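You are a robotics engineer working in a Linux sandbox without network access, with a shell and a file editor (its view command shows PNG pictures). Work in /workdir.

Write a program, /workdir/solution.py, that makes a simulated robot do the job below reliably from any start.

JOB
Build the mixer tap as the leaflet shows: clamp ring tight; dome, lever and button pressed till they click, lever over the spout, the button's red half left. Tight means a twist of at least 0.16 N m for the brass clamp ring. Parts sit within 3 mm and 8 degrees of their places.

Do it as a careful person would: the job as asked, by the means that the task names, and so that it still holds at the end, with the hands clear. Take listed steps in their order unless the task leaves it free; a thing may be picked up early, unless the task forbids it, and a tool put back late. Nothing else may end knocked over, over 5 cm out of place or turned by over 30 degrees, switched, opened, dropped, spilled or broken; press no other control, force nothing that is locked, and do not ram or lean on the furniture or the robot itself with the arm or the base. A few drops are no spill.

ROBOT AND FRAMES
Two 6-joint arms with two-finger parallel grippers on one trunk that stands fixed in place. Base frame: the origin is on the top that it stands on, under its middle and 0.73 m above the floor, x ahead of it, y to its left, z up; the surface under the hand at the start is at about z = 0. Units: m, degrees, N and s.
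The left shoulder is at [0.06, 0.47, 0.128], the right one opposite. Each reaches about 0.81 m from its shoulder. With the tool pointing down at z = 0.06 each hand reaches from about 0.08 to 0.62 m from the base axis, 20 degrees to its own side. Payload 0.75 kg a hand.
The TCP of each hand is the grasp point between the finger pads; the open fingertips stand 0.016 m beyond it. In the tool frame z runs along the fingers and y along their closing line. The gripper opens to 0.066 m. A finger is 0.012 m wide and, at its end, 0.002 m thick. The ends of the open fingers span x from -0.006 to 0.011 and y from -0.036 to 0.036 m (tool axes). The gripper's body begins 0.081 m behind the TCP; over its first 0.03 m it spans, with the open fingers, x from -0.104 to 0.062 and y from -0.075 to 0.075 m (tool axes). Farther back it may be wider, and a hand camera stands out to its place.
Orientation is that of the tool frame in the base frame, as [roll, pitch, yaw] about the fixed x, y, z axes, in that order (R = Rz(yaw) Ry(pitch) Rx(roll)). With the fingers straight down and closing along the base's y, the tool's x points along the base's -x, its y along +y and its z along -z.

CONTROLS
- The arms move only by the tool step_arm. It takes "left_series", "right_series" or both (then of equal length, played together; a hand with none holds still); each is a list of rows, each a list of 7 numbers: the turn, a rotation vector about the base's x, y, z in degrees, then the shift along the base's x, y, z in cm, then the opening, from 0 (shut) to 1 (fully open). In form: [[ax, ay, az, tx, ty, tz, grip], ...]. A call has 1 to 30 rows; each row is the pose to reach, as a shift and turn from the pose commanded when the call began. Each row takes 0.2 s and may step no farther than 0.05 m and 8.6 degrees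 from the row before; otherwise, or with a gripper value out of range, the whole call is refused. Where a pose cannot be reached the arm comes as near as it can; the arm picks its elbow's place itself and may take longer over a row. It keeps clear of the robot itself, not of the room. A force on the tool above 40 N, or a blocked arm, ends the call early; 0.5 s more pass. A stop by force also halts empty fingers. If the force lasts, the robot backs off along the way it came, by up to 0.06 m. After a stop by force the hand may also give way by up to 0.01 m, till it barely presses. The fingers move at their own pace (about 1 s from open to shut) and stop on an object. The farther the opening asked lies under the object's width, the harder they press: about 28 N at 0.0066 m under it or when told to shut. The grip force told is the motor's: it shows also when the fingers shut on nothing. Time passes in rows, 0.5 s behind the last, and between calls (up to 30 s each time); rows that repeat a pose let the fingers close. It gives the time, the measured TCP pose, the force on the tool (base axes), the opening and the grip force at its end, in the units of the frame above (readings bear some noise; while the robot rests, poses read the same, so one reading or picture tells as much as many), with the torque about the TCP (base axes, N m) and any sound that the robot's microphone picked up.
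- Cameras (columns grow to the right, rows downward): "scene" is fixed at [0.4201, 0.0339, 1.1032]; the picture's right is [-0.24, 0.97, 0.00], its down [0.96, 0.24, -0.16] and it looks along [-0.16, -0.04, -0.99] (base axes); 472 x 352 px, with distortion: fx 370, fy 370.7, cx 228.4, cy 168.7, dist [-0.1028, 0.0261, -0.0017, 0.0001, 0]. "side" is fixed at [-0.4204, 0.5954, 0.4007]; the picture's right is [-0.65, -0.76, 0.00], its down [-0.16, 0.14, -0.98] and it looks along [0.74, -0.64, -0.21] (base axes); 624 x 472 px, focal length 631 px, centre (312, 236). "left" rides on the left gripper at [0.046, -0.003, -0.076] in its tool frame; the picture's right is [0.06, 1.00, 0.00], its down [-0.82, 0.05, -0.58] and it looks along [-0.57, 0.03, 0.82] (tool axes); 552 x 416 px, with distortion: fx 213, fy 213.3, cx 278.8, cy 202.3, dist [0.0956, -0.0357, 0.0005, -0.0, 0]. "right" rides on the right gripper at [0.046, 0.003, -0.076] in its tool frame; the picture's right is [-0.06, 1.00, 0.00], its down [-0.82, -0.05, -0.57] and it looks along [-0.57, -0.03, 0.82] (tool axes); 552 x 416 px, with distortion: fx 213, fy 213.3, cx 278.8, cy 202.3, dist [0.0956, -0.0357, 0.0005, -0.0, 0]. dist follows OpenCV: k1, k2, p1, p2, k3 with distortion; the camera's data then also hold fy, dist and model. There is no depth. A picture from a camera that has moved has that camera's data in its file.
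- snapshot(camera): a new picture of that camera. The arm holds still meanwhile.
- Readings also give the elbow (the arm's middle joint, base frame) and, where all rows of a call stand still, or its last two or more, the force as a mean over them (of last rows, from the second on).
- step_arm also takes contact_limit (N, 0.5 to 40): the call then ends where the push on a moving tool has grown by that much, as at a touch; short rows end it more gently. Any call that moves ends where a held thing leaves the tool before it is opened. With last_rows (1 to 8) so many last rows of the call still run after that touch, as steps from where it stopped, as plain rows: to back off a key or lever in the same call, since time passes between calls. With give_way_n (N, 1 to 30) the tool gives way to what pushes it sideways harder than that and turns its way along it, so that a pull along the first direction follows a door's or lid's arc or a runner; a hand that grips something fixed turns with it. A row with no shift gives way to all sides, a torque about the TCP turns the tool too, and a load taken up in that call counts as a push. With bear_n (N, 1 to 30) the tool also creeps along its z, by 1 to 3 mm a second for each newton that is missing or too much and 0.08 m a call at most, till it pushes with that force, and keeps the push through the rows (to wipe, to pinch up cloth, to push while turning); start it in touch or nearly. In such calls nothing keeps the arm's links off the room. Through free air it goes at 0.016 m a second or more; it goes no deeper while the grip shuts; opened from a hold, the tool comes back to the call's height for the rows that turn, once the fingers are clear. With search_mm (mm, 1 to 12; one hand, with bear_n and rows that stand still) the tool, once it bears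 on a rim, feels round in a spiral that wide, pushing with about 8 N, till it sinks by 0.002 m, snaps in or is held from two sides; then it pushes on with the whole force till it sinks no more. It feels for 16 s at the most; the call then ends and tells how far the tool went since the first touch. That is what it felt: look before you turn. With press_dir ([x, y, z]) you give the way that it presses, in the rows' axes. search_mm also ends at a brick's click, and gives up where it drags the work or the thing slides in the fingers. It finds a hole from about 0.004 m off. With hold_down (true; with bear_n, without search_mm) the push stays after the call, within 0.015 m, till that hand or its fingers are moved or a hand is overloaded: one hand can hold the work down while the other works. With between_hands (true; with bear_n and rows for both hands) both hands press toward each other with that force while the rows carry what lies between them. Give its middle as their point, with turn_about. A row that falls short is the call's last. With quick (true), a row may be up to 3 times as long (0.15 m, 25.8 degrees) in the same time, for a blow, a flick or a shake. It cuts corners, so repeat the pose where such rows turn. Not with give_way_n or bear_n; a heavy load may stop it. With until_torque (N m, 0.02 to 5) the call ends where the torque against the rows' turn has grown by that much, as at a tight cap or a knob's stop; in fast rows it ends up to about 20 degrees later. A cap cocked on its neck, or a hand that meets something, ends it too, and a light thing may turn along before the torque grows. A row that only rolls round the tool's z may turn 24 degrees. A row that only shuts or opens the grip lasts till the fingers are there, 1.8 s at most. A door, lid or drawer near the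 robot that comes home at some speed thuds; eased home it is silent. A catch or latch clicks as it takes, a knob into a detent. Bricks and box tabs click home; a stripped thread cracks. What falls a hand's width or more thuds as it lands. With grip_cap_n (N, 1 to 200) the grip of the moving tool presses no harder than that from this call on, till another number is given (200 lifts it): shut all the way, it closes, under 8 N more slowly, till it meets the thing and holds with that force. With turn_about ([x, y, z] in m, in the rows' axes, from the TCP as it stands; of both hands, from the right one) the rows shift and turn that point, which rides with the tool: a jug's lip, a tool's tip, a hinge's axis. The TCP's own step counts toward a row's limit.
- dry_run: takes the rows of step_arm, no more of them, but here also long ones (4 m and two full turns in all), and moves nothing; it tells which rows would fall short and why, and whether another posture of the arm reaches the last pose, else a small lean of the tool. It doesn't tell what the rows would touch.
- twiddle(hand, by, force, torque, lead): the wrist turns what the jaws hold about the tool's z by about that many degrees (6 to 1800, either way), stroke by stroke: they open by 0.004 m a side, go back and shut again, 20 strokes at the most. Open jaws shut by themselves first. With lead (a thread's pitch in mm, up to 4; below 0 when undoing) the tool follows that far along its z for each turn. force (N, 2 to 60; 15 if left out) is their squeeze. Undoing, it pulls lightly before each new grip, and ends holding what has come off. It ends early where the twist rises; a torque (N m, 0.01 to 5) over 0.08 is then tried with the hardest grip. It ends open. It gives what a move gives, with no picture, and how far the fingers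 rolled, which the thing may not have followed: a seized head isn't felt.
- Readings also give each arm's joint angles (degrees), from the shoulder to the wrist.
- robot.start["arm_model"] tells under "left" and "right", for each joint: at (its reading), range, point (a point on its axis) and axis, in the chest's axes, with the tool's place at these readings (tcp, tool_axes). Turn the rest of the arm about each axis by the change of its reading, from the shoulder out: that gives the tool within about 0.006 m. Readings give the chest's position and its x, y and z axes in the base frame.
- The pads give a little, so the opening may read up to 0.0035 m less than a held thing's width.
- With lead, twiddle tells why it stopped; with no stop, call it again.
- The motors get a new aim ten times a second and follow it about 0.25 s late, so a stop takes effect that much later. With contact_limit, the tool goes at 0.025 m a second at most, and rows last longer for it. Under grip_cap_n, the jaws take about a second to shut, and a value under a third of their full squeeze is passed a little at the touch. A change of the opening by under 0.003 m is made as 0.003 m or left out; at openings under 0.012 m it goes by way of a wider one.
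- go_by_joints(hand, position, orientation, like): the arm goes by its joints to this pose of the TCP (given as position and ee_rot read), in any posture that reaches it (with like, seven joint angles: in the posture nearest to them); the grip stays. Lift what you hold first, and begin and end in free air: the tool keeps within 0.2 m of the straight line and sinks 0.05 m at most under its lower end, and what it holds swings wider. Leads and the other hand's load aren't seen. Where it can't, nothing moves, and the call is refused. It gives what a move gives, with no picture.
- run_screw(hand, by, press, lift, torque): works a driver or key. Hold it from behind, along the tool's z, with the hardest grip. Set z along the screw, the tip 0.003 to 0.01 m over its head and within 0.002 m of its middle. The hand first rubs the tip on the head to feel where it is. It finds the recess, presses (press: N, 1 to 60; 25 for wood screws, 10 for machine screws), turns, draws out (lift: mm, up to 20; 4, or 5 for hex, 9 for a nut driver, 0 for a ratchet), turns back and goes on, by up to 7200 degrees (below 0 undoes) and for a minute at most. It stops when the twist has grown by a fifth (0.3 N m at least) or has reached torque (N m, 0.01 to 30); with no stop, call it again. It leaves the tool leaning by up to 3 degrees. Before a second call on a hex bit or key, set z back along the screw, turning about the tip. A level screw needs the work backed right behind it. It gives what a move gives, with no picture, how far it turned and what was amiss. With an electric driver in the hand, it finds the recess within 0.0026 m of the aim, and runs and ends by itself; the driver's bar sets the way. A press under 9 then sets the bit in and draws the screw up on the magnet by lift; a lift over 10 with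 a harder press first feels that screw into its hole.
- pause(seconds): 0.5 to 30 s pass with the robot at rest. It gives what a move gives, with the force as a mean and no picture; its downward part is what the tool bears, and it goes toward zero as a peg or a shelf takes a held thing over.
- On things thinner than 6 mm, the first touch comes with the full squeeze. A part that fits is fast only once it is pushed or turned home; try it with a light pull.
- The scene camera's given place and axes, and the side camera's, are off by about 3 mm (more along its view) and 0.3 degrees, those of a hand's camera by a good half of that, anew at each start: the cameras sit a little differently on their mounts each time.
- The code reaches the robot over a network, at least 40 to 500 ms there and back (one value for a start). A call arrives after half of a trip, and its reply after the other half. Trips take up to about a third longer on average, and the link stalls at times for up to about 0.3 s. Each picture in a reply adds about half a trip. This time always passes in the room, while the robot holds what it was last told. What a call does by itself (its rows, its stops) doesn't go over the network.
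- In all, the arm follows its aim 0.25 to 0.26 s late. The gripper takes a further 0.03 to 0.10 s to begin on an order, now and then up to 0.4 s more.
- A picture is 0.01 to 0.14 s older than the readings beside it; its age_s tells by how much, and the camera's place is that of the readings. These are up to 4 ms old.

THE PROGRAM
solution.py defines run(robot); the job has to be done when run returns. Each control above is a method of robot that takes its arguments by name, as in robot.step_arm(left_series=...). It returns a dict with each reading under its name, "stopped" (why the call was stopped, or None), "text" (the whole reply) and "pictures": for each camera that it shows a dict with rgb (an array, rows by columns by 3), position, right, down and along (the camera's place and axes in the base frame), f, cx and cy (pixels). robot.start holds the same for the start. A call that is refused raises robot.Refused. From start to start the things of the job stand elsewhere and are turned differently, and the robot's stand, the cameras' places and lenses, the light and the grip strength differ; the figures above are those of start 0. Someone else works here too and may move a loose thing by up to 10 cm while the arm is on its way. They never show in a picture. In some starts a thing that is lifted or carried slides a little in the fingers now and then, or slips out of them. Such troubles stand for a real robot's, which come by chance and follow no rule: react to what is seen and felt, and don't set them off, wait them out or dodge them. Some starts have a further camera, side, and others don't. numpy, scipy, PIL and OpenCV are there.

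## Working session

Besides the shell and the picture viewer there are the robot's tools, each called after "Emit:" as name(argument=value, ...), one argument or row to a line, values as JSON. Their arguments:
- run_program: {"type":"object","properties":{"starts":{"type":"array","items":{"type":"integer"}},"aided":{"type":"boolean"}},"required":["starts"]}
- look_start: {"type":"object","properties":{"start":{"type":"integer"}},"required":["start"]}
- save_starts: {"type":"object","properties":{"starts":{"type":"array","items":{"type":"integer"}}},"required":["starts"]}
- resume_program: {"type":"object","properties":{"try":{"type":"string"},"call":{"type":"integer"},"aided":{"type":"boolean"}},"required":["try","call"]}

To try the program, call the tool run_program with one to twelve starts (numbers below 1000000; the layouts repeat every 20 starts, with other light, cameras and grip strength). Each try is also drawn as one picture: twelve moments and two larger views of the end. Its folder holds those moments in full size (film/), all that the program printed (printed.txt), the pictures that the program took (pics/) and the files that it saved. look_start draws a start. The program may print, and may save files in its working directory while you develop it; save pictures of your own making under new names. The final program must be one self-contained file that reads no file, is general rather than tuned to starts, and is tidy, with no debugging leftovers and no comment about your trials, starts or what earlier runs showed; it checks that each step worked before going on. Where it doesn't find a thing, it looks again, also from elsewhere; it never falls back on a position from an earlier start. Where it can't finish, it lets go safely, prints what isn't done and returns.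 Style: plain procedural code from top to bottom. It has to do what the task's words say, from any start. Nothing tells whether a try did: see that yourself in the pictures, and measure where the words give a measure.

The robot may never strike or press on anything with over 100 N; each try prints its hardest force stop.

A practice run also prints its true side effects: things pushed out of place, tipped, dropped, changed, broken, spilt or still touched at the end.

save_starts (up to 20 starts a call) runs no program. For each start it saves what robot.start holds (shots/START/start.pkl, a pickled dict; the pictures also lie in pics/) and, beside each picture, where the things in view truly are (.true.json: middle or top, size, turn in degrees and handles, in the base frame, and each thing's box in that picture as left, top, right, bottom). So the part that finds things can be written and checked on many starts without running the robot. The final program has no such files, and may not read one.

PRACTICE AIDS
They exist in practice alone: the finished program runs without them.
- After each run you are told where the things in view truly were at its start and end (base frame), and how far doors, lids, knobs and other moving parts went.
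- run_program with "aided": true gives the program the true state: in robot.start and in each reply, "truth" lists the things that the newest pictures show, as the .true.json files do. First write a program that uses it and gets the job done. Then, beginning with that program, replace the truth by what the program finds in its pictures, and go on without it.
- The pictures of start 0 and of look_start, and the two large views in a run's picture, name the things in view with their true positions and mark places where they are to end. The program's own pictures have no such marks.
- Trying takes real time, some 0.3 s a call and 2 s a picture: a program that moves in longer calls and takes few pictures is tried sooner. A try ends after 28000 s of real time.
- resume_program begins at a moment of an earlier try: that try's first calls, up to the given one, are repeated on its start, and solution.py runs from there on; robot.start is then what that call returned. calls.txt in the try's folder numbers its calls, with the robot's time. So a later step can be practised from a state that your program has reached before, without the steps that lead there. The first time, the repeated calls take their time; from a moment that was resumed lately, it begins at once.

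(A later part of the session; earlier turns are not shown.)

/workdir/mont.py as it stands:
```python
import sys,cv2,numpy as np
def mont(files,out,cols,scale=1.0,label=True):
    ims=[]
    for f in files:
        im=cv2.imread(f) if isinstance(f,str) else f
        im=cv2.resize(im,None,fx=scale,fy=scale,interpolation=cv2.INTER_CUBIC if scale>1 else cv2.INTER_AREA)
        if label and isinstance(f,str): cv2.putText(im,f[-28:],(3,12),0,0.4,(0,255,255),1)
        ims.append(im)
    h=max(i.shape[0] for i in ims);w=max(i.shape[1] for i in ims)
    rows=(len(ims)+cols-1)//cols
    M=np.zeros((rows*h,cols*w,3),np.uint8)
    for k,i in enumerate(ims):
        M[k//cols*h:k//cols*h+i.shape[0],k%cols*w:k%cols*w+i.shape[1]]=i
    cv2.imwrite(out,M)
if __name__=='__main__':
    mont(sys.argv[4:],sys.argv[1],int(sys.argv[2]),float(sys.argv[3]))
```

View /workdir/v/a.png

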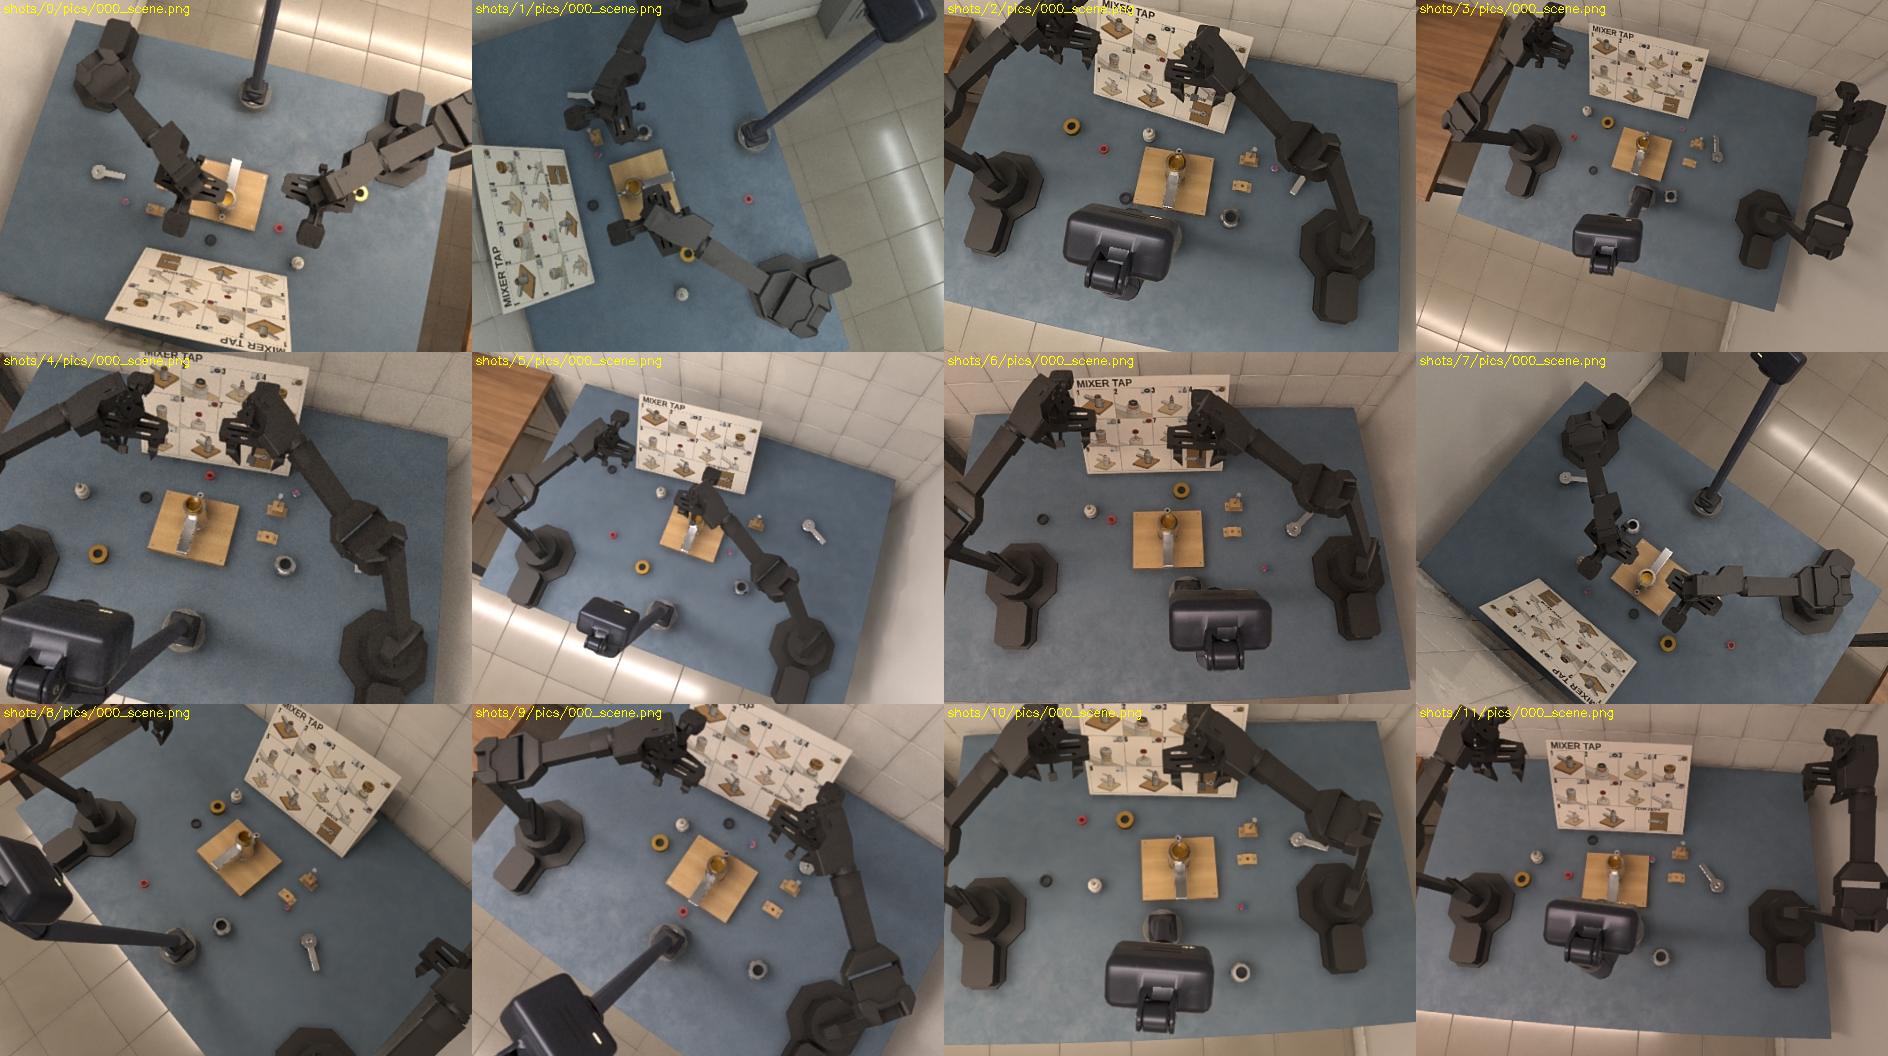

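View /workdir/v/c.png

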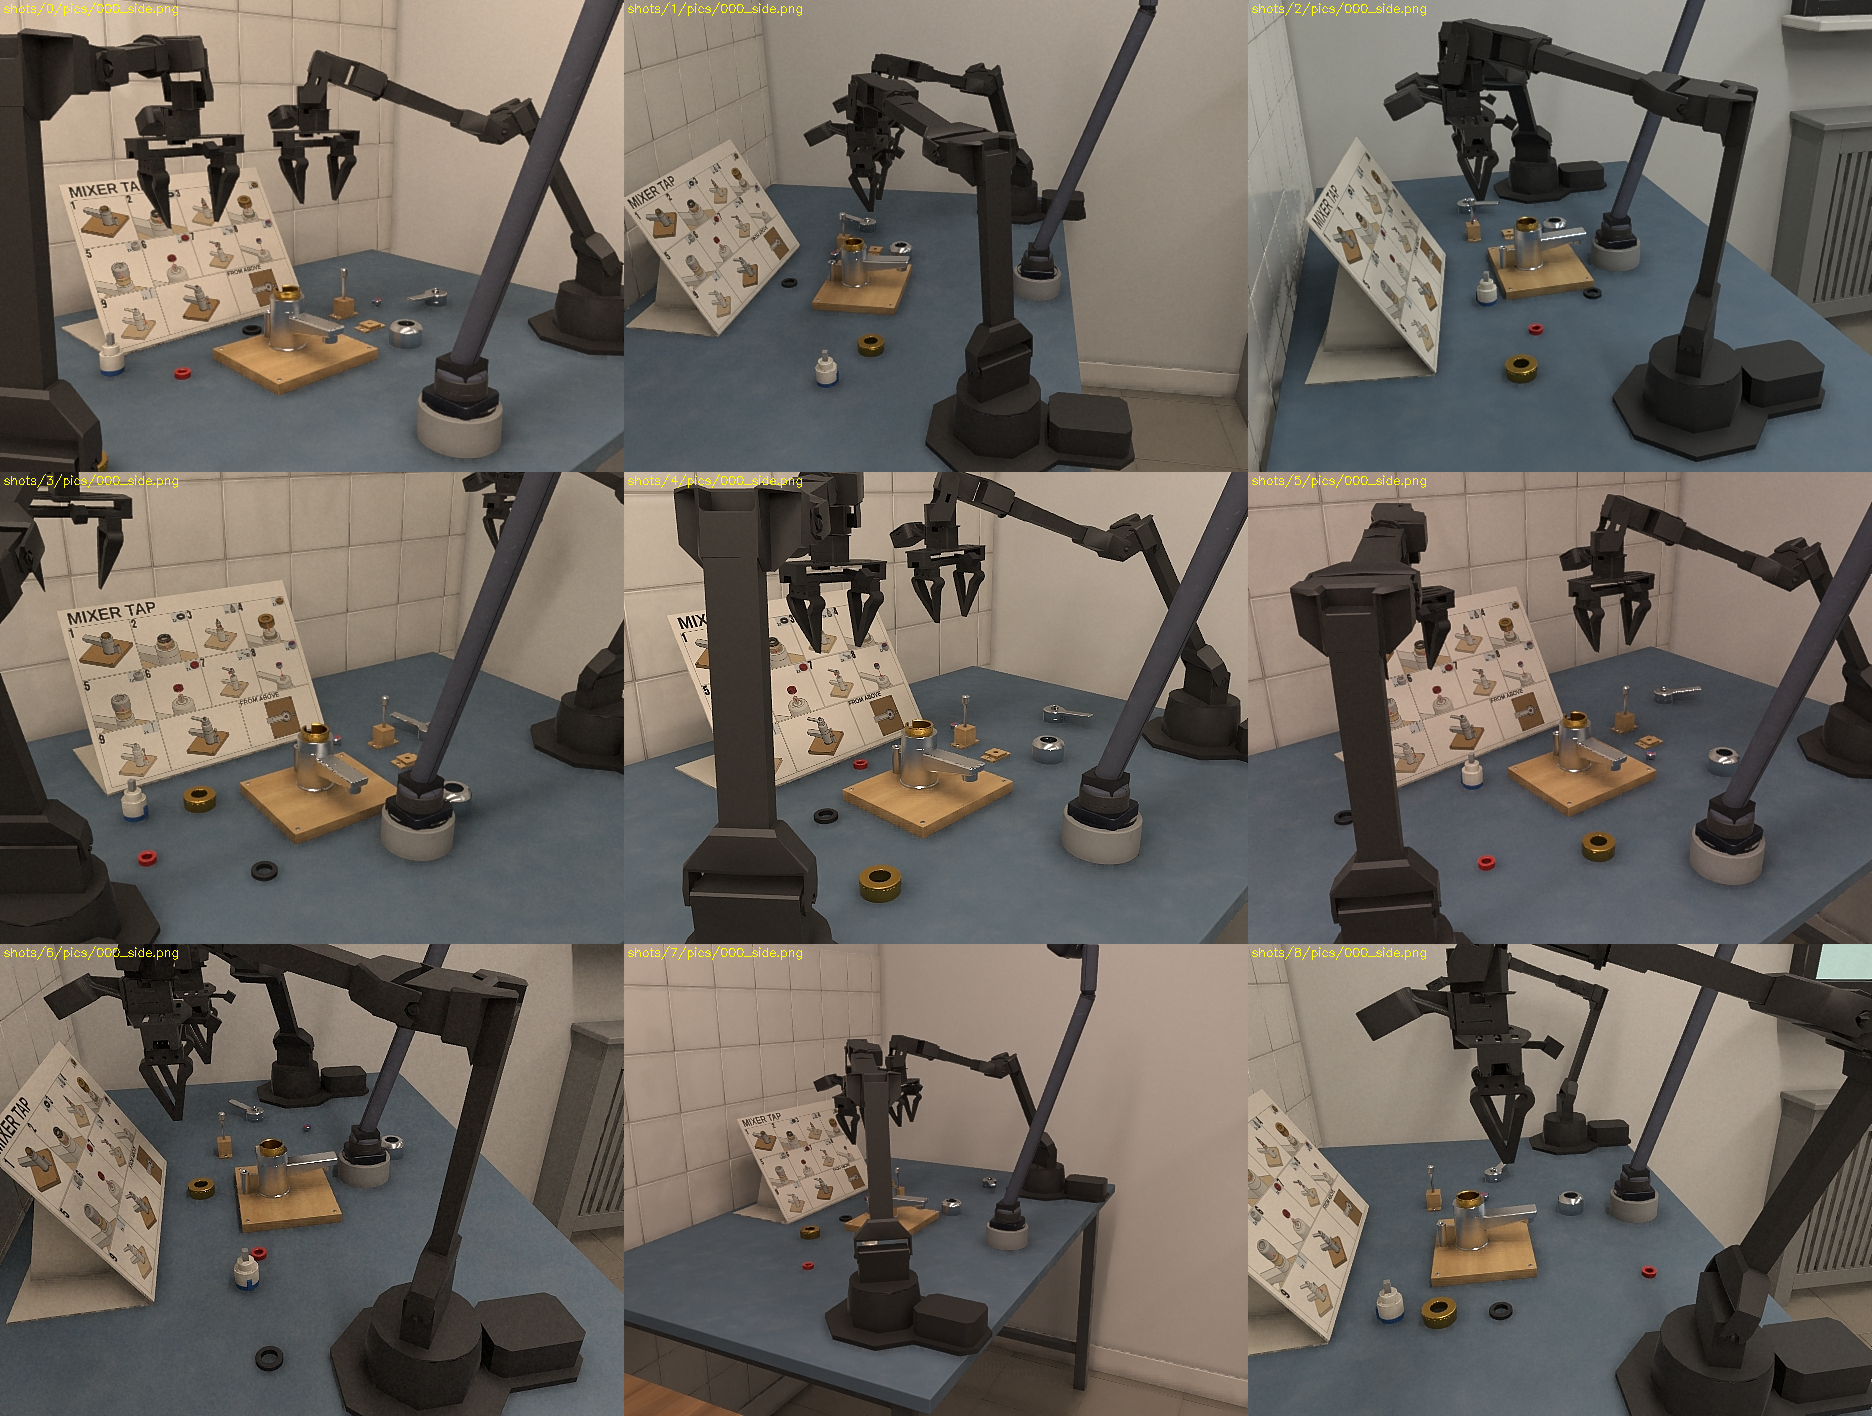

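```bash
cd /workdir; mkdir -p dev; cat > dev/lib0.py <<'E'
import numpy as np, cv2, pickle, time
from scipy.spatial.transform import Rotation as Rot
DOWN=np.diag([-1.,1,-1])
def Rz(a): return Rot.from_euler('z',a,degrees=True).as_matrix()
def Ry(a): return Rot.from_euler('y',a,degrees=True).as_matrix()
def Rx(a): return Rot.from_euler('x',a,degrees=True).as_matrix()
S={}
LOG=[]
def pose(h,r=None):
    r=r or S['last']
    return np.array(r[h+'_position'],float),Rot.from_euler('xyz',r[h+'_ee_rot'],degrees=True).as_matrix()
def init(robot):
    S['robot']=robot;S['last']=robot.start
    for h in('left','right'):
        p,R=pose(h);S[h]=dict(p=p,R=R,g=1.0)
def note(r,tag=''):
    if 'left_position' in r: S['last']=r
    LOG.append((tag,{k:v for k,v in r.items()},{h:dict(S[h]) for h in('left','right')}))
    return r
def show(h,tag=''):
    r=S['last'];p,R=pose(h)
    print(tag,'t',r['time_s'],'p',p,'dp',np.round((p-S[h]['p'])*1000,1),'dR',np.round(Rot.from_matrix(R@S[h]['R'].T).as_rotvec(degrees=True),1),'F',r[h+'_contact_force'],'T',r[h+'_torque'],'w',r[h+'_width'],r[h+'_grip_force'],r['stopped'],list(r.get('pictures',{})))
def move(h,p=None,R=None,g=None,v=0.04,w=8,hold=0,**kw):
    c=S[h];p=c['p'] if p is None else np.array(p,float);R=c['R'] if R is None else R;g=c['g'] if g is None else g
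    while True:
        d=p-c['p'];rv=Rot.from_matrix(R@c['R'].T).as_rotvec(degrees=True)
        n=max(1,int(np.ceil(max(np.linalg.norm(d)/v,np.linalg.norm(rv)/w))))
        m=min(n,30-hold)
        rows=[[*(rv*k/n),*(d*100*k/n),g] for k in range(1,m+1)]
        rows+=[rows[-1]]*hold
        r=S['robot'].step_arm(**{h+'_series':[[float(x) for x in q] for q in rows]},**kw)
        c['p']=c['p']+d*m/n;c['R']=Rot.from_rotvec(rv*m/n,degrees=True).as_matrix()@c['R'];c['g']=g
        note(r,'move')
        if r['stopped']:
            print('STOP',r['stopped']);c['p'],c['R']=pose(h);return r
        if m==n: return r
def snap(cam,tag=''):
    return note(S['robot'].snapshot(camera=cam),'snap '+tag)
def dump():
    pickle.dump(LOG,open('log.pkl','wb'))
E
cat > dev/e1.py <<'E'
def run(robot):
    init(robot)
    print(robot.start.get('truth'))
    T={t['name']:t for t in robot.start['truth']}
    r=move('right',[0.3,-0.35,0.28],DOWN);print(r['text']);print(list(r));show('right')
    n=np.array([-0.82,0,0.57]);u=np.array([0.57,0,0.82])
    c=np.array([0.612,0.02,0.133]);Q=Rz(3)
    R=Q@Ry(-25)@DOWN
    for a in (0.08,-0.01,-0.10):
        for b in (0.15,0.05,-0.05,-0.15) if a!=-0.01 else (-0.15,-0.05,0.05,0.15):
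            if b<0: continue
            cam=c+Q@(u*(a+0.03)+np.array([0,b,0])+n*0.135)
            move('left',cam-R@np.array([0.046,-0.003,-0.076]),R,hold=1);show('left')
            r=snap('left')
    print(r['text'],list(r))
    move('left',[0.3,0.35,0.28],DOWN)
    for a in (0.08,-0.01,-0.10):
        for b in (0.15,0.05,-0.05,-0.15) if a!=-0.01 else (-0.15,-0.05,0.05,0.15):
            if b>0: continue
            cam=c+Q@(u*(a+0.03)+np.array([0,b,0])+n*0.135)
            move('right',cam-R@np.array([0.046,0.003,-0.076]),R,hold=1);show('right')
            r=snap('right')
    move('right',[0.3,-0.35,0.28],DOWN)
    snap('scene');snap('side')
    dump()
E
cat dev/lib0.py dev/e1.py > solution.py
```

```text
(no output)
```

Emit:
run_program(
  starts=[0],
  aided=true,
)

```text
start 0: the program ran to its end; ended at 29 s after 29 calls; force stops 0; side effects: none; picture: runs/002_start0/film.png
truly, at the start (base frame, m): rubber foot seal middle [0.458, -0.016, 0.004], turned 137.0 degrees; tap cartridge middle [0.458, 0.241, 0.031], turned -145.0 degrees; red limiter ring middle [0.373, 0.17, 0.005], turned -56.0 degrees; pop-up waste rod middle [0.415, -0.2, 0.049], turned -90.0 degrees; brass clamp ring middle [0.213, 0.379, 0.01], turned -87.0 degrees; chrome dome middle [0.246, -0.185, 0.018], turned -20.0 degrees; tap lever middle [0.348, -0.364, 0.015], turned -176.0 degrees; hot and cold button middle [0.415, -0.29, 0.007], turned 70.0 degrees; mixer tap leaflet middle [0.612, 0.02, 0.133], turned -87.0 degrees
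truly, at the end (base frame, m): rubber foot seal middle [0.458, -0.016, 0.004], turned 137.0 degrees; tap cartridge middle [0.458, 0.241, 0.031], turned -145.0 degrees; red limiter ring middle [0.373, 0.17, 0.005], turned -56.0 degrees; pop-up waste rod middle [0.415, -0.2, 0.049], turned -90.0 degrees; brass clamp ring middle [0.213, 0.379, 0.01], turned -87.0 degrees; chrome dome middle [0.246, -0.185, 0.018], turned -20.0 degrees; tap lever middle [0.348, -0.364, 0.015], turned -176.0 degrees; hot and cold button middle [0.415, -0.29, 0.007], turned 70.0 degrees
 26.4]
right_elbow: [0.0359, -0.482, 0.4332]
right joints allow a turn about the tool's z of: [140.0, -200.0]
chest position: [0.0001, -0.0, 0.1281]
chest axes: [[1.0, 0.0, 0.0], [0.0, 1.0, 0.0], [0.0, 0.0, 1.0]]
['stopped', 'text', 'time_s', 'left_position', 'left_ee_rot', 'left_contact_force', 'left_torque', 'left_width', 'left_grip_force', 'left_joint angles', 'left_elbow', 'right_position', 'right_ee_rot', 'right_contact_force', 'right_torque', 'right_width', 'right_grip_force', 'right_joint angles', 'right_elbow', "right joints allow a turn about the tool's z of", 'chest position', 'chest axes', 'truth', 'pictures']
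 t 2.0 p [ 0.3021 -0.3493  0.2855] dp [2.1 0.7 5.5] dR [ 0.5 -0.2 -0.2] F [2.8, 0.1, 2.1] T [0.03, -0.09, -0.02] w 0.066 0.1 None []
 t 4.1 p [0.5511 0.1766 0.2522] dp [-78.7   2.5   1.5] dR [-0.4  6.1 -1.1] F [-1.4, 1.2, 0.7] T [-0.08, -0.05, -0.02] w 0.066 0.1 None []
 t 5.2 p [0.5518 0.1766 0.2467] dp [-83.2 102.3  -4. ] dR [-0.   6.6 -0.9] F [-2.0, 0.4, -0.3] T [-0.03, -0.08, -0.05] w 0.066 0.0 None []
 t 7.1 p [0.4993 0.1745 0.1657] dp [-84.5 102.9 -11.2] dR [ 0.6  7.3 -1. ] F [4.6, -3.8, 1.6] T [-0.01, 0.1, 0.02] w 0.066 0.1 None []
 t 8.7 p [0.4947 0.2735 0.1695] dp [-83.8 102.   -7.4] dR [ 0.2  7.1 -0.8] F [3.8, -2.6, 0.0] T [0.07, 0.08, 0.01] w 0.066 0.0 None []
 t 10.3 p [0.442  0.272  0.0992] dp [-85.3 103.2  -3.9] dR [ 0.2  6.9 -0.9] F [3.1, -2.3, 0.2] T [0.03, 0.11, 0.04] w 0.066 0.1 None []
 t 11.9 p [0.4435 0.1726 0.1021] dp [-89.  103.7  -1. ] dR [-0.3  6.1 -1.2] F [-2.5, 2.6, -0.4] T [-0.07, -0.02, -0.01] w 0.066 0.1 None []
taken ['stopped', 'text', 'taken', 'truth', 'pictures']
 t 17.4 p [ 0.514  -0.1505  0.2621] dp [-126.5 -118.9   11.4] dR [ 0.2  9.5 -0.8] F [-1.7, -0.9, 0.5] T [-0.02, 0.1, 0.02] w 0.066 0.2 None []
 t 19.0 p [ 0.5204 -0.2519  0.246 ] dp [-125.4 -120.5   -4.7] dR [-0.8 11.5 -1.2] F [0.3, -0.3, -0.6] T [-0.06, 0.08, -0.02] w 0.066 0.1 None []
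 t 20.6 p [ 0.4689 -0.2541  0.1827] dp [-125.7 -120.     5.8] dR [-0.1 10.2 -0.8] F [4.2, 1.5, 1.5] T [-0.03, 0.11, -0.01] w 0.066 0.1 None []
 t 22.2 p [ 0.4595 -0.154   0.1883] dp [-129.8 -119.7   11.4] dR [ 0.1  9.4 -0.6] F [-2.9, -2.8, -1.7] T [0.1, -0.1, 0.04] w 0.066 0.1 None []
 t 23.9 p [ 0.4106 -0.1566  0.1091] dp [-127.5 -119.7    6. ] dR [-0.5 10.  -0.8] F [3.0, 3.7, 0.6] T [-0.05, 0.1, 0.01] w 0.066 0.1 None []
 t 25.5 p [ 0.4149 -0.2568  0.1116] dp [-128.4 -120.     8.5] dR [-0.1  9.9 -0.9] F [2.9, 2.2, -0.2] T [-0.07, 0.09, -0.02] w 0.066 0.0 None []
```

```bash
cd /workdir; ls -R runs/002_start0 | head -80; cat runs/002_start0/calls.txt | cut -c1-400 | head -20; head -50 runs/002_start0/printed.txt; python3 -c "
import pickle
L=pickle.load(open('runs/002_start0/log.pkl','rb'))
for t,r,c in L[:6]: print(t,r['text'],'\n')
"
```

```text
runs/002_start0:
calls.txt
film
film.png
log.pkl
pics
printed.txt
solution.py

runs/002_start0/film:
00_0s.png
01_5s.png
02_5s.png
03_10s.png
04_17s.png
05_17s.png
06_22s.png
07_22s.png
08_28s.png
09_28s.png
10_28s.png
11_29s.png

runs/002_start0/pics:
000_left.json
000_left.png
000_right.json
000_right.png
000_scene.json
000_scene.png
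000_side.json
000_side.png
003_left.json
003_left.png
006_left.json
006_left.png
008_left.json
008_left.png
010_left.json
010_left.png
013_left.json
013_left.png
015_left.json
015_left.png
019_right.json
019_right.png
021_right.json
021_right.png
023_right.json
023_right.png
025_right.json
025_right.png
028_right.json
028_right.png
030_right.json
030_right.png
033_scene.json
033_scene.png
034_side.json
034_side.png
1 2.0 s step_arm
2 4.1 s step_arm
3 4.2 s snapshot
4 5.2 s step_arm
5 5.3 s snapshot
6 7.1 s step_arm
7 7.2 s snapshot
8 8.7 s step_arm
9 8.8 s snapshot
10 10.3 s step_arm
11 10.4 s snapshot
12 11.9 s step_arm
13 12.1 s snapshot
14 15.0 s step_arm
15 17.4 s step_arm
16 17.5 s snapshot
17 19.0 s step_arm
18 19.1 s snapshot
19 20.6 s step_arm
20 20.8 s snapshot
[{'name': 'rubber foot seal', 'centre': [0.458, -0.016, 0.004], 'size': [0.033, 0.033, 0.008], 'yaw': 137.0, 'tilt': 0, 'foot_top_z': [0.0, 0.008]}, {'name': 'tap cartridge', 'centre': [0.458, 0.241, 0.031], 'size': [0.035, 0.038, 0.062], 'yaw': -145.0, 'tilt': 0, 'foot_top_z': [0.0, 0.062]}, {'name': 'red limiter ring', 'centre': [0.373, 0.17, 0.005], 'size': [0.023, 0.023, 0.009], 'yaw': -56.0, 'tilt': 0, 'foot_top_z': [0.0, 0.009]}, {'name': 'pop-up waste rod', 'centre': [0.415, -0.2, 0.049], 'size': [0.014, 0.014, 0.09], 'yaw': -90.0, 'tilt': 0, 'foot_top_z': [0.004, 0.094]}, {'name': 'brass clamp ring', 'centre': [0.213, 0.379, 0.01], 'size': [0.047, 0.047, 0.02], 'yaw': -87.0, 'tilt': 0, 'foot_top_z': [0.0, 0.02]}, {'name': 'chrome dome', 'centre': [0.246, -0.185, 0.018], 'size': [0.054, 0.054, 0.035], 'yaw': -20.0, 'tilt': 0, 'foot_top_z': [0.0, 0.035]}, {'name': 'tap lever', 'centre': [0.348, -0.364, 0.015], 'size': [0.044, 0.106, 0.03], 'yaw': -176.0, 'tilt': 0, 'foot_top_z': [0.0, 0.03]}, {'name':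 'hot and cold button', 'centre': [0.415, -0.29, 0.007], 'size': [0.018, 0.018, 0.014], 'yaw': 70.0, 'tilt': 0, 'foot_top_z': [0.0, 0.014]}, {'name': 'mixer tap leaflet', 'centre': [0.612, 0.02, 0.133], 'size': [0.42, 0.193, 0.265], 'yaw': -87.0, 'tilt': 0, 'foot_top_z': [0.0, 0.265]}]
time_s: 2.0
left_position: [0.2975, 0.191, 0.2599]
left_ee_rot: [179.3, -0.6, 179.9]
left_contact_force: [0.2, -0.1, 0.7]
left_torque: [0.05, 0.03, -0.02]
left_width: 0.066
left_grip_force: 0.0
left_joint angles: [49.6, 2.3, 0.0, 81.2, 0.0, 97.5, 49.4]
left_elbow: [0.106, 0.416, 0.4249]
right_position: [0.3021, -0.3493, 0.2855]
right_ee_rot: [179.5, 0.2, 179.8]
right_contact_force: [2.8, 0.1, 2.1]
right_torque: [0.03, -0.09, -0.02]
right_width: 0.066
right_grip_force: 0.1
right_joint angles: [26.2, -16.2, 0.0, 96.1, 0.4, 99.6, 26.4]
right_elbow: [0.0359, -0.482, 0.4332]
right joints allow a turn about the tool's z of: [140.0, -200.0]
chest position: [0.0001, -0.0, 0.1281]
chest axes: [[1.0, 0.0, 0.0], [0.0, 1.0, 0.0], [0.0, 0.0, 1.0]]
['stopped', 'text', 'time_s', 'left_position', 'left_ee_rot', 'left_contact_force', 'left_torque', 'left_width', 'left_grip_force', 'left_joint angles', 'left_elbow', 'right_position', 'right_ee_rot', 'right_contact_force', 'right_torque', 'right_width', 'right_grip_force', 'right_joint angles', 'right_elbow', "right joints allow a turn about the tool's z of", 'chest position', 'chest axes', 'truth', 'pictures']
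 t 2.0 p [ 0.3021 -0.3493  0.2855] dp [2.1 0.7 5.5] dR [ 0.5 -0.2 -0.2] F [2.8, 0.1, 2.1] T [0.03, -0.09, -0.02] w 0.066 0.1 None []
 t 4.1 p [0.5511 0.1766 0.2522] dp [-78.7   2.5   1.5] dR [-0.4  6.1 -1.1] F [-1.4, 1.2, 0.7] T [-0.08, -0.05, -0.02] w 0.066 0.1 None []
 t 5.2 p [0.5518 0.1766 0.2467] dp [-83.2 102.3  -4. ] dR [-0.   6.6 -0.9] F [-2.0, 0.4, -0.3] T [-0.03, -0.08, -0.05] w 0.066 0.0 None []
 t 7.1 p [0.4993 0.1745 0.1657] dp [-84.5 102.9 -11.2] dR [ 0.6  7.3 -1. ] F [4.6, -3.8, 1.6] T [-0.01, 0.1, 0.02] w 0.066 0.1 None []
 t 8.7 p [0.4947 0.2735 0.1695] dp [-83.8 102.   -7.4] dR [ 0.2  7.1 -0.8] F [3.8, -2.6, 0.0] T [0.07, 0.08, 0.01] w 0.066 0.0 None []
 t 10.3 p [0.442  0.272  0.0992] dp [-85.3 103.2  -3.9] dR [ 0.2  6.9 -0.9] F [3.1, -2.3, 0.2] T [0.03, 0.11, 0.04] w 0.066 0.1 None []
 t 11.9 p [0.4435 0.1726 0.1021] dp [-89.  103.7  -1. ] dR [-0.3  6.1 -1.2] F [-2.5, 2.6, -0.4] T [-0.07, -0.02, -0.01] w 0.066 0.1 None []
taken ['stopped', 'text', 'taken', 'truth', 'pictures']
 t 17.4 p [ 0.514  -0.1505  0.2621] dp [-126.5 -118.9   11.4] dR [ 0.2  9.5 -0.8] F [-1.7, -0.9, 0.5] T [-0.02, 0.1, 0.02] w 0.066 0.2 None []
 t 19.0 p [ 0.5204 -0.2519  0.246 ] dp [-125.4 -120.5   -4.7] dR [-0.8 11.5 -1.2] F [0.3, -0.3, -0.6] T [-0.06, 0.08, -0.02] w 0.066 0.1 None []
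 t 20.6 p [ 0.4689 -0.2541  0.1827] dp [-125.7 -120.     5.8] dR [-0.1 10.2 -0.8] F [4.2, 1.5, 1.5] T [-0.03, 0.11, -0.01] w 0.066 0.1 None []
 t 22.2 p [ 0.4595 -0.154   0.1883] dp [-129.8 -119.7   11.4] dR [ 0.1  9.4 -0.6] F [-2.9, -2.8, -1.7] T [0.1, -0.1, 0.04] w 0.066 0.1 None []
 t 23.9 p [ 0.4106 -0.1566  0.1091] dp [-127.5 -119.7    6. ] dR [-0.5 10.  -0.8] F [3.0, 3.7, 0.6] T [-0.05, 0.1, 0.01] w 0.066 0.1 None []
 t 25.5 p [ 0.4149 -0.2568  0.1116] dp [-128.4 -120.     8.5] dR [-0.1  9.9 -0.9] F [2.9, 2.2, -0.2] T [-0.07, 0.09, -0.02] w 0.066 0.0 None []
move time_s: 2.0
left_position: [0.2975, 0.191, 0.2599]
left_ee_rot: [179.3, -0.6, 179.9]
left_contact_force: [0.2, -0.1, 0.7]
left_torque: [0.05, 0.03, -0.02]
left_width: 0.066
left_grip_force: 0.0
left_joint angles: [49.6, 2.3, 0.0, 81.2, 0.0, 97.5, 49.4]
left_elbow: [0.106, 0.416, 0.4249]
right_position: [0.3021, -0.3493, 0.2855]
right_ee_rot: [179.5, 0.2, 179.8]
right_contact_force: [2.8, 0.1, 2.1]
right_torque: [0.03, -0.09, -0.02]
right_width: 0.066
right_grip_force: 0.1
right_joint angles: [26.2, -16.2, 0.0, 96.1, 0.4, 99.6, 26.4]
right_elbow: [0.0359, -0.482, 0.4332]
right joints allow a turn about the tool's z of: [140.0, -200.0]
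chest position: [0.0001, -0.0, 0.1281]
chest axes: [[1.0, 0.0, 0.0], [0.0, 1.0, 0.0], [0.0, 0.0, 1.0]] 

move time_s: 4.1
left_position: [0.5511, 0.1766, 0.2522]
left_ee_rot: [-179.9, 18.9, -178.1]
left_contact_force: [-1.4, 1.2, 0.7]
left_torque: [-0.08, -0.05, -0.02]
left_width: 0.066
left_grip_force: 0.1
left_joint angles: [34.7, 46.0, 0.0, 14.5, -11.3, 103.7, 32.3]
left_elbow: [0.272, 0.3241, 0.2939]
left hand out of reach, approached as far as the arm can: row 7 (row 7: the arm is stretched; short by 0.004 m and 0.0 degrees)
right_position: [0.3016, -0.3495, 0.2853]
right_ee_rot: [179.5, 0.1, 179.9]
right_contact_force: [2.4, 2.0, 1.5]
right_torque: [0.03, -0.08, -0.02]
right_width: 0.066
right_grip_force: 0.1
right_joint angles: [26.2, -16.2, 0.0, 96.2, 0.4, 99.7, 26.4]
right_elbow: [0.0359, -0.482, 0.4332]
left joints allow a turn about the tool's z of: [200.0, -140.0]
chest position: [0.0001, -0.0, 0.1281]
chest axes: [[1.0, 0.0, 0.0], [0.0, 1.0, 0.0], [0.0, 0.0, 1.0]] 

snap  taken 

move time_s: 5.2
left_position: [0.5518, 0.1766, 0.2467]
left_ee_rot: [179.7, 18.4, -178.0]
left_contact_force: [-2.0, 0.4, -0.3]
left_torque: [-0.03, -0.08, -0.05]
left_width: 0.066
left_grip_force: 0.0
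left_joint angles: [34.7, 47.1, 0.0, 13.6, -11.5, 104.4, 32.3]
left_elbow: [0.2739, 0.3221, 0.2888]
left hand out of reach, approached as far as the arm can: row 1 (row 1: the arm is stretched; short by 0.031 m and 0.0 degrees)
right_position: [0.3016, -0.3495, 0.2853]
right_ee_rot: [179.5, 0.1, 179.9]
right_contact_force: [2.1, 1.6, 0.6]
right_torque: [0.04, -0.1, -0.04]
right_width: 0.066
right_grip_force: 0.1
right_joint angles: [26.2, -16.2, 0.0, 96.2, 0.4, 99.7, 26.4]
right_elbow: [0.0359, -0.482, 0.4332]
left joints allow a turn about the tool's z of: [200.0, -140.0]
chest position: [0.0001, -0.0, 0.1281]
chest axes: [[1.0, 0.0, 0.0], [0.0, 1.0, 0.0], [0.0, 0.0, 1.0]] 

snap  taken 

move time_s: 7.1
left_position: [0.4993, 0.1745, 0.1657]
left_ee_rot: [179.0, 17.7, -178.4]
left_contact_force: [4.6, -3.8, 1.6]
left_torque: [-0.01, 0.1, 0.02]
left_width: 0.066
left_grip_force: 0.1
left_joint angles: [38.4, 25.8, 0.0, 67.4, -12.5, 74.1, 42.2]
left_elbow: [0.2041, 0.3559, 0.3719]
right_position: [0.3016, -0.3495, 0.2853]
right_ee_rot: [179.5, 0.1, 179.9]
right_contact_force: [2.0, 1.3, 0.8]
right_torque: [0.0, -0.11, -0.01]
right_width: 0.066
right_grip_force: 0.0
right_joint angles: [26.2, -16.2, 0.0, 96.2, 0.4, 99.7, 26.4]
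right_elbow: [0.0359, -0.482, 0.4332]
left joints allow a turn about the tool's z of: [210.0, -130.0]
chest position: [0.0001, -0.0, 0.1281]
chest axes: [[1.0, 0.0, 0.0], [0.0, 1.0, 0.0], [0.0, 0.0, 1.0]] 
```

View /workdir/runs/002_start0/film.png

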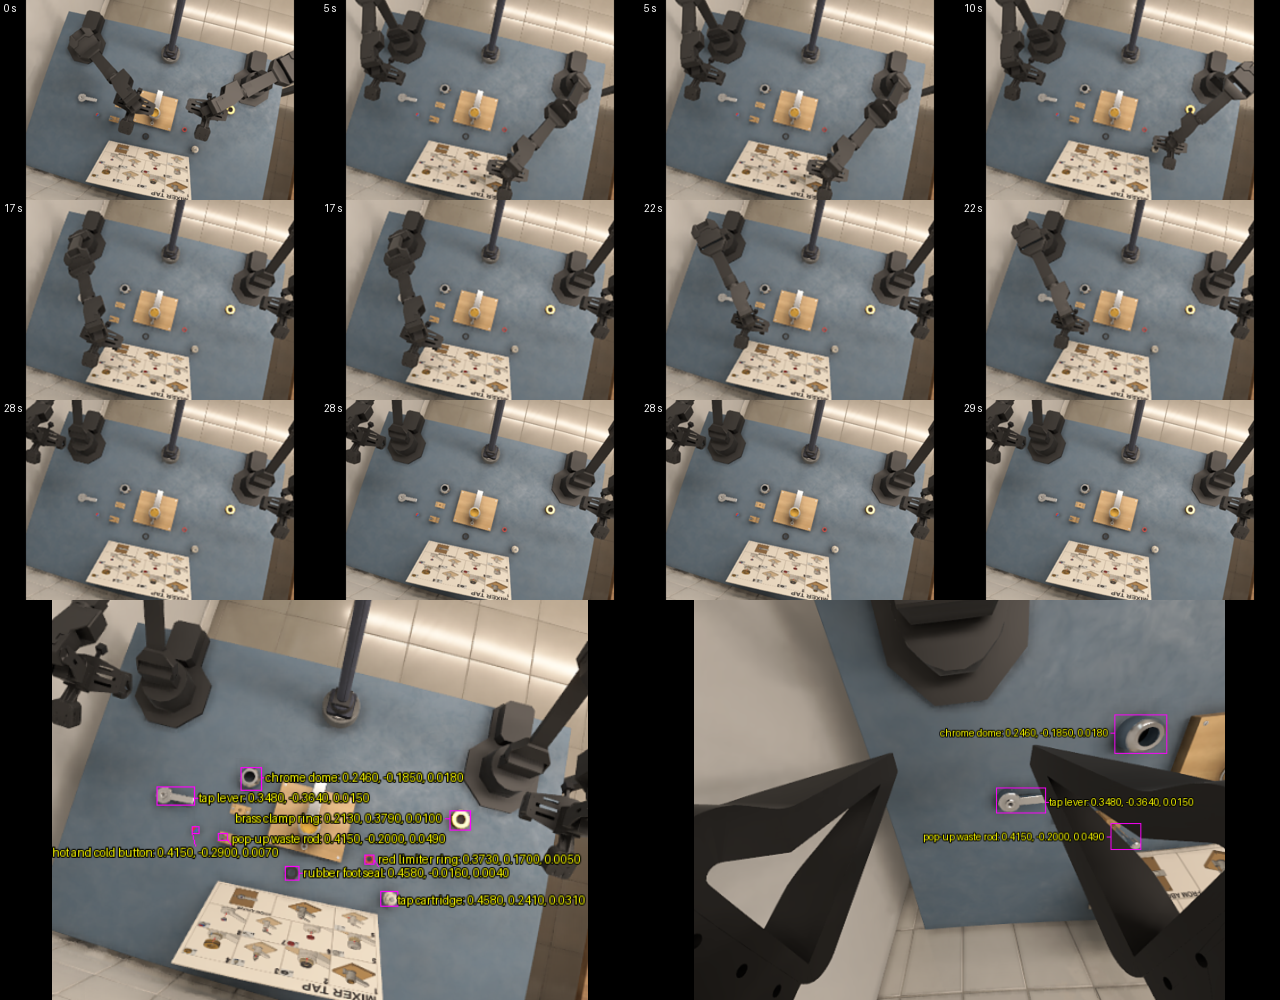

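```bash
cd /workdir; python3 -c "
import cv2,glob
from mont import mont
fs=sorted(glob.glob('runs/002_start0/pics/0[0-3]*_[lr]*.png'))[2:]
mont([cv2.imread(f)[::-1,::-1].copy() for f in fs[1:]],'v/a.png',3,1.2)
"
```

```text
(no output)
```

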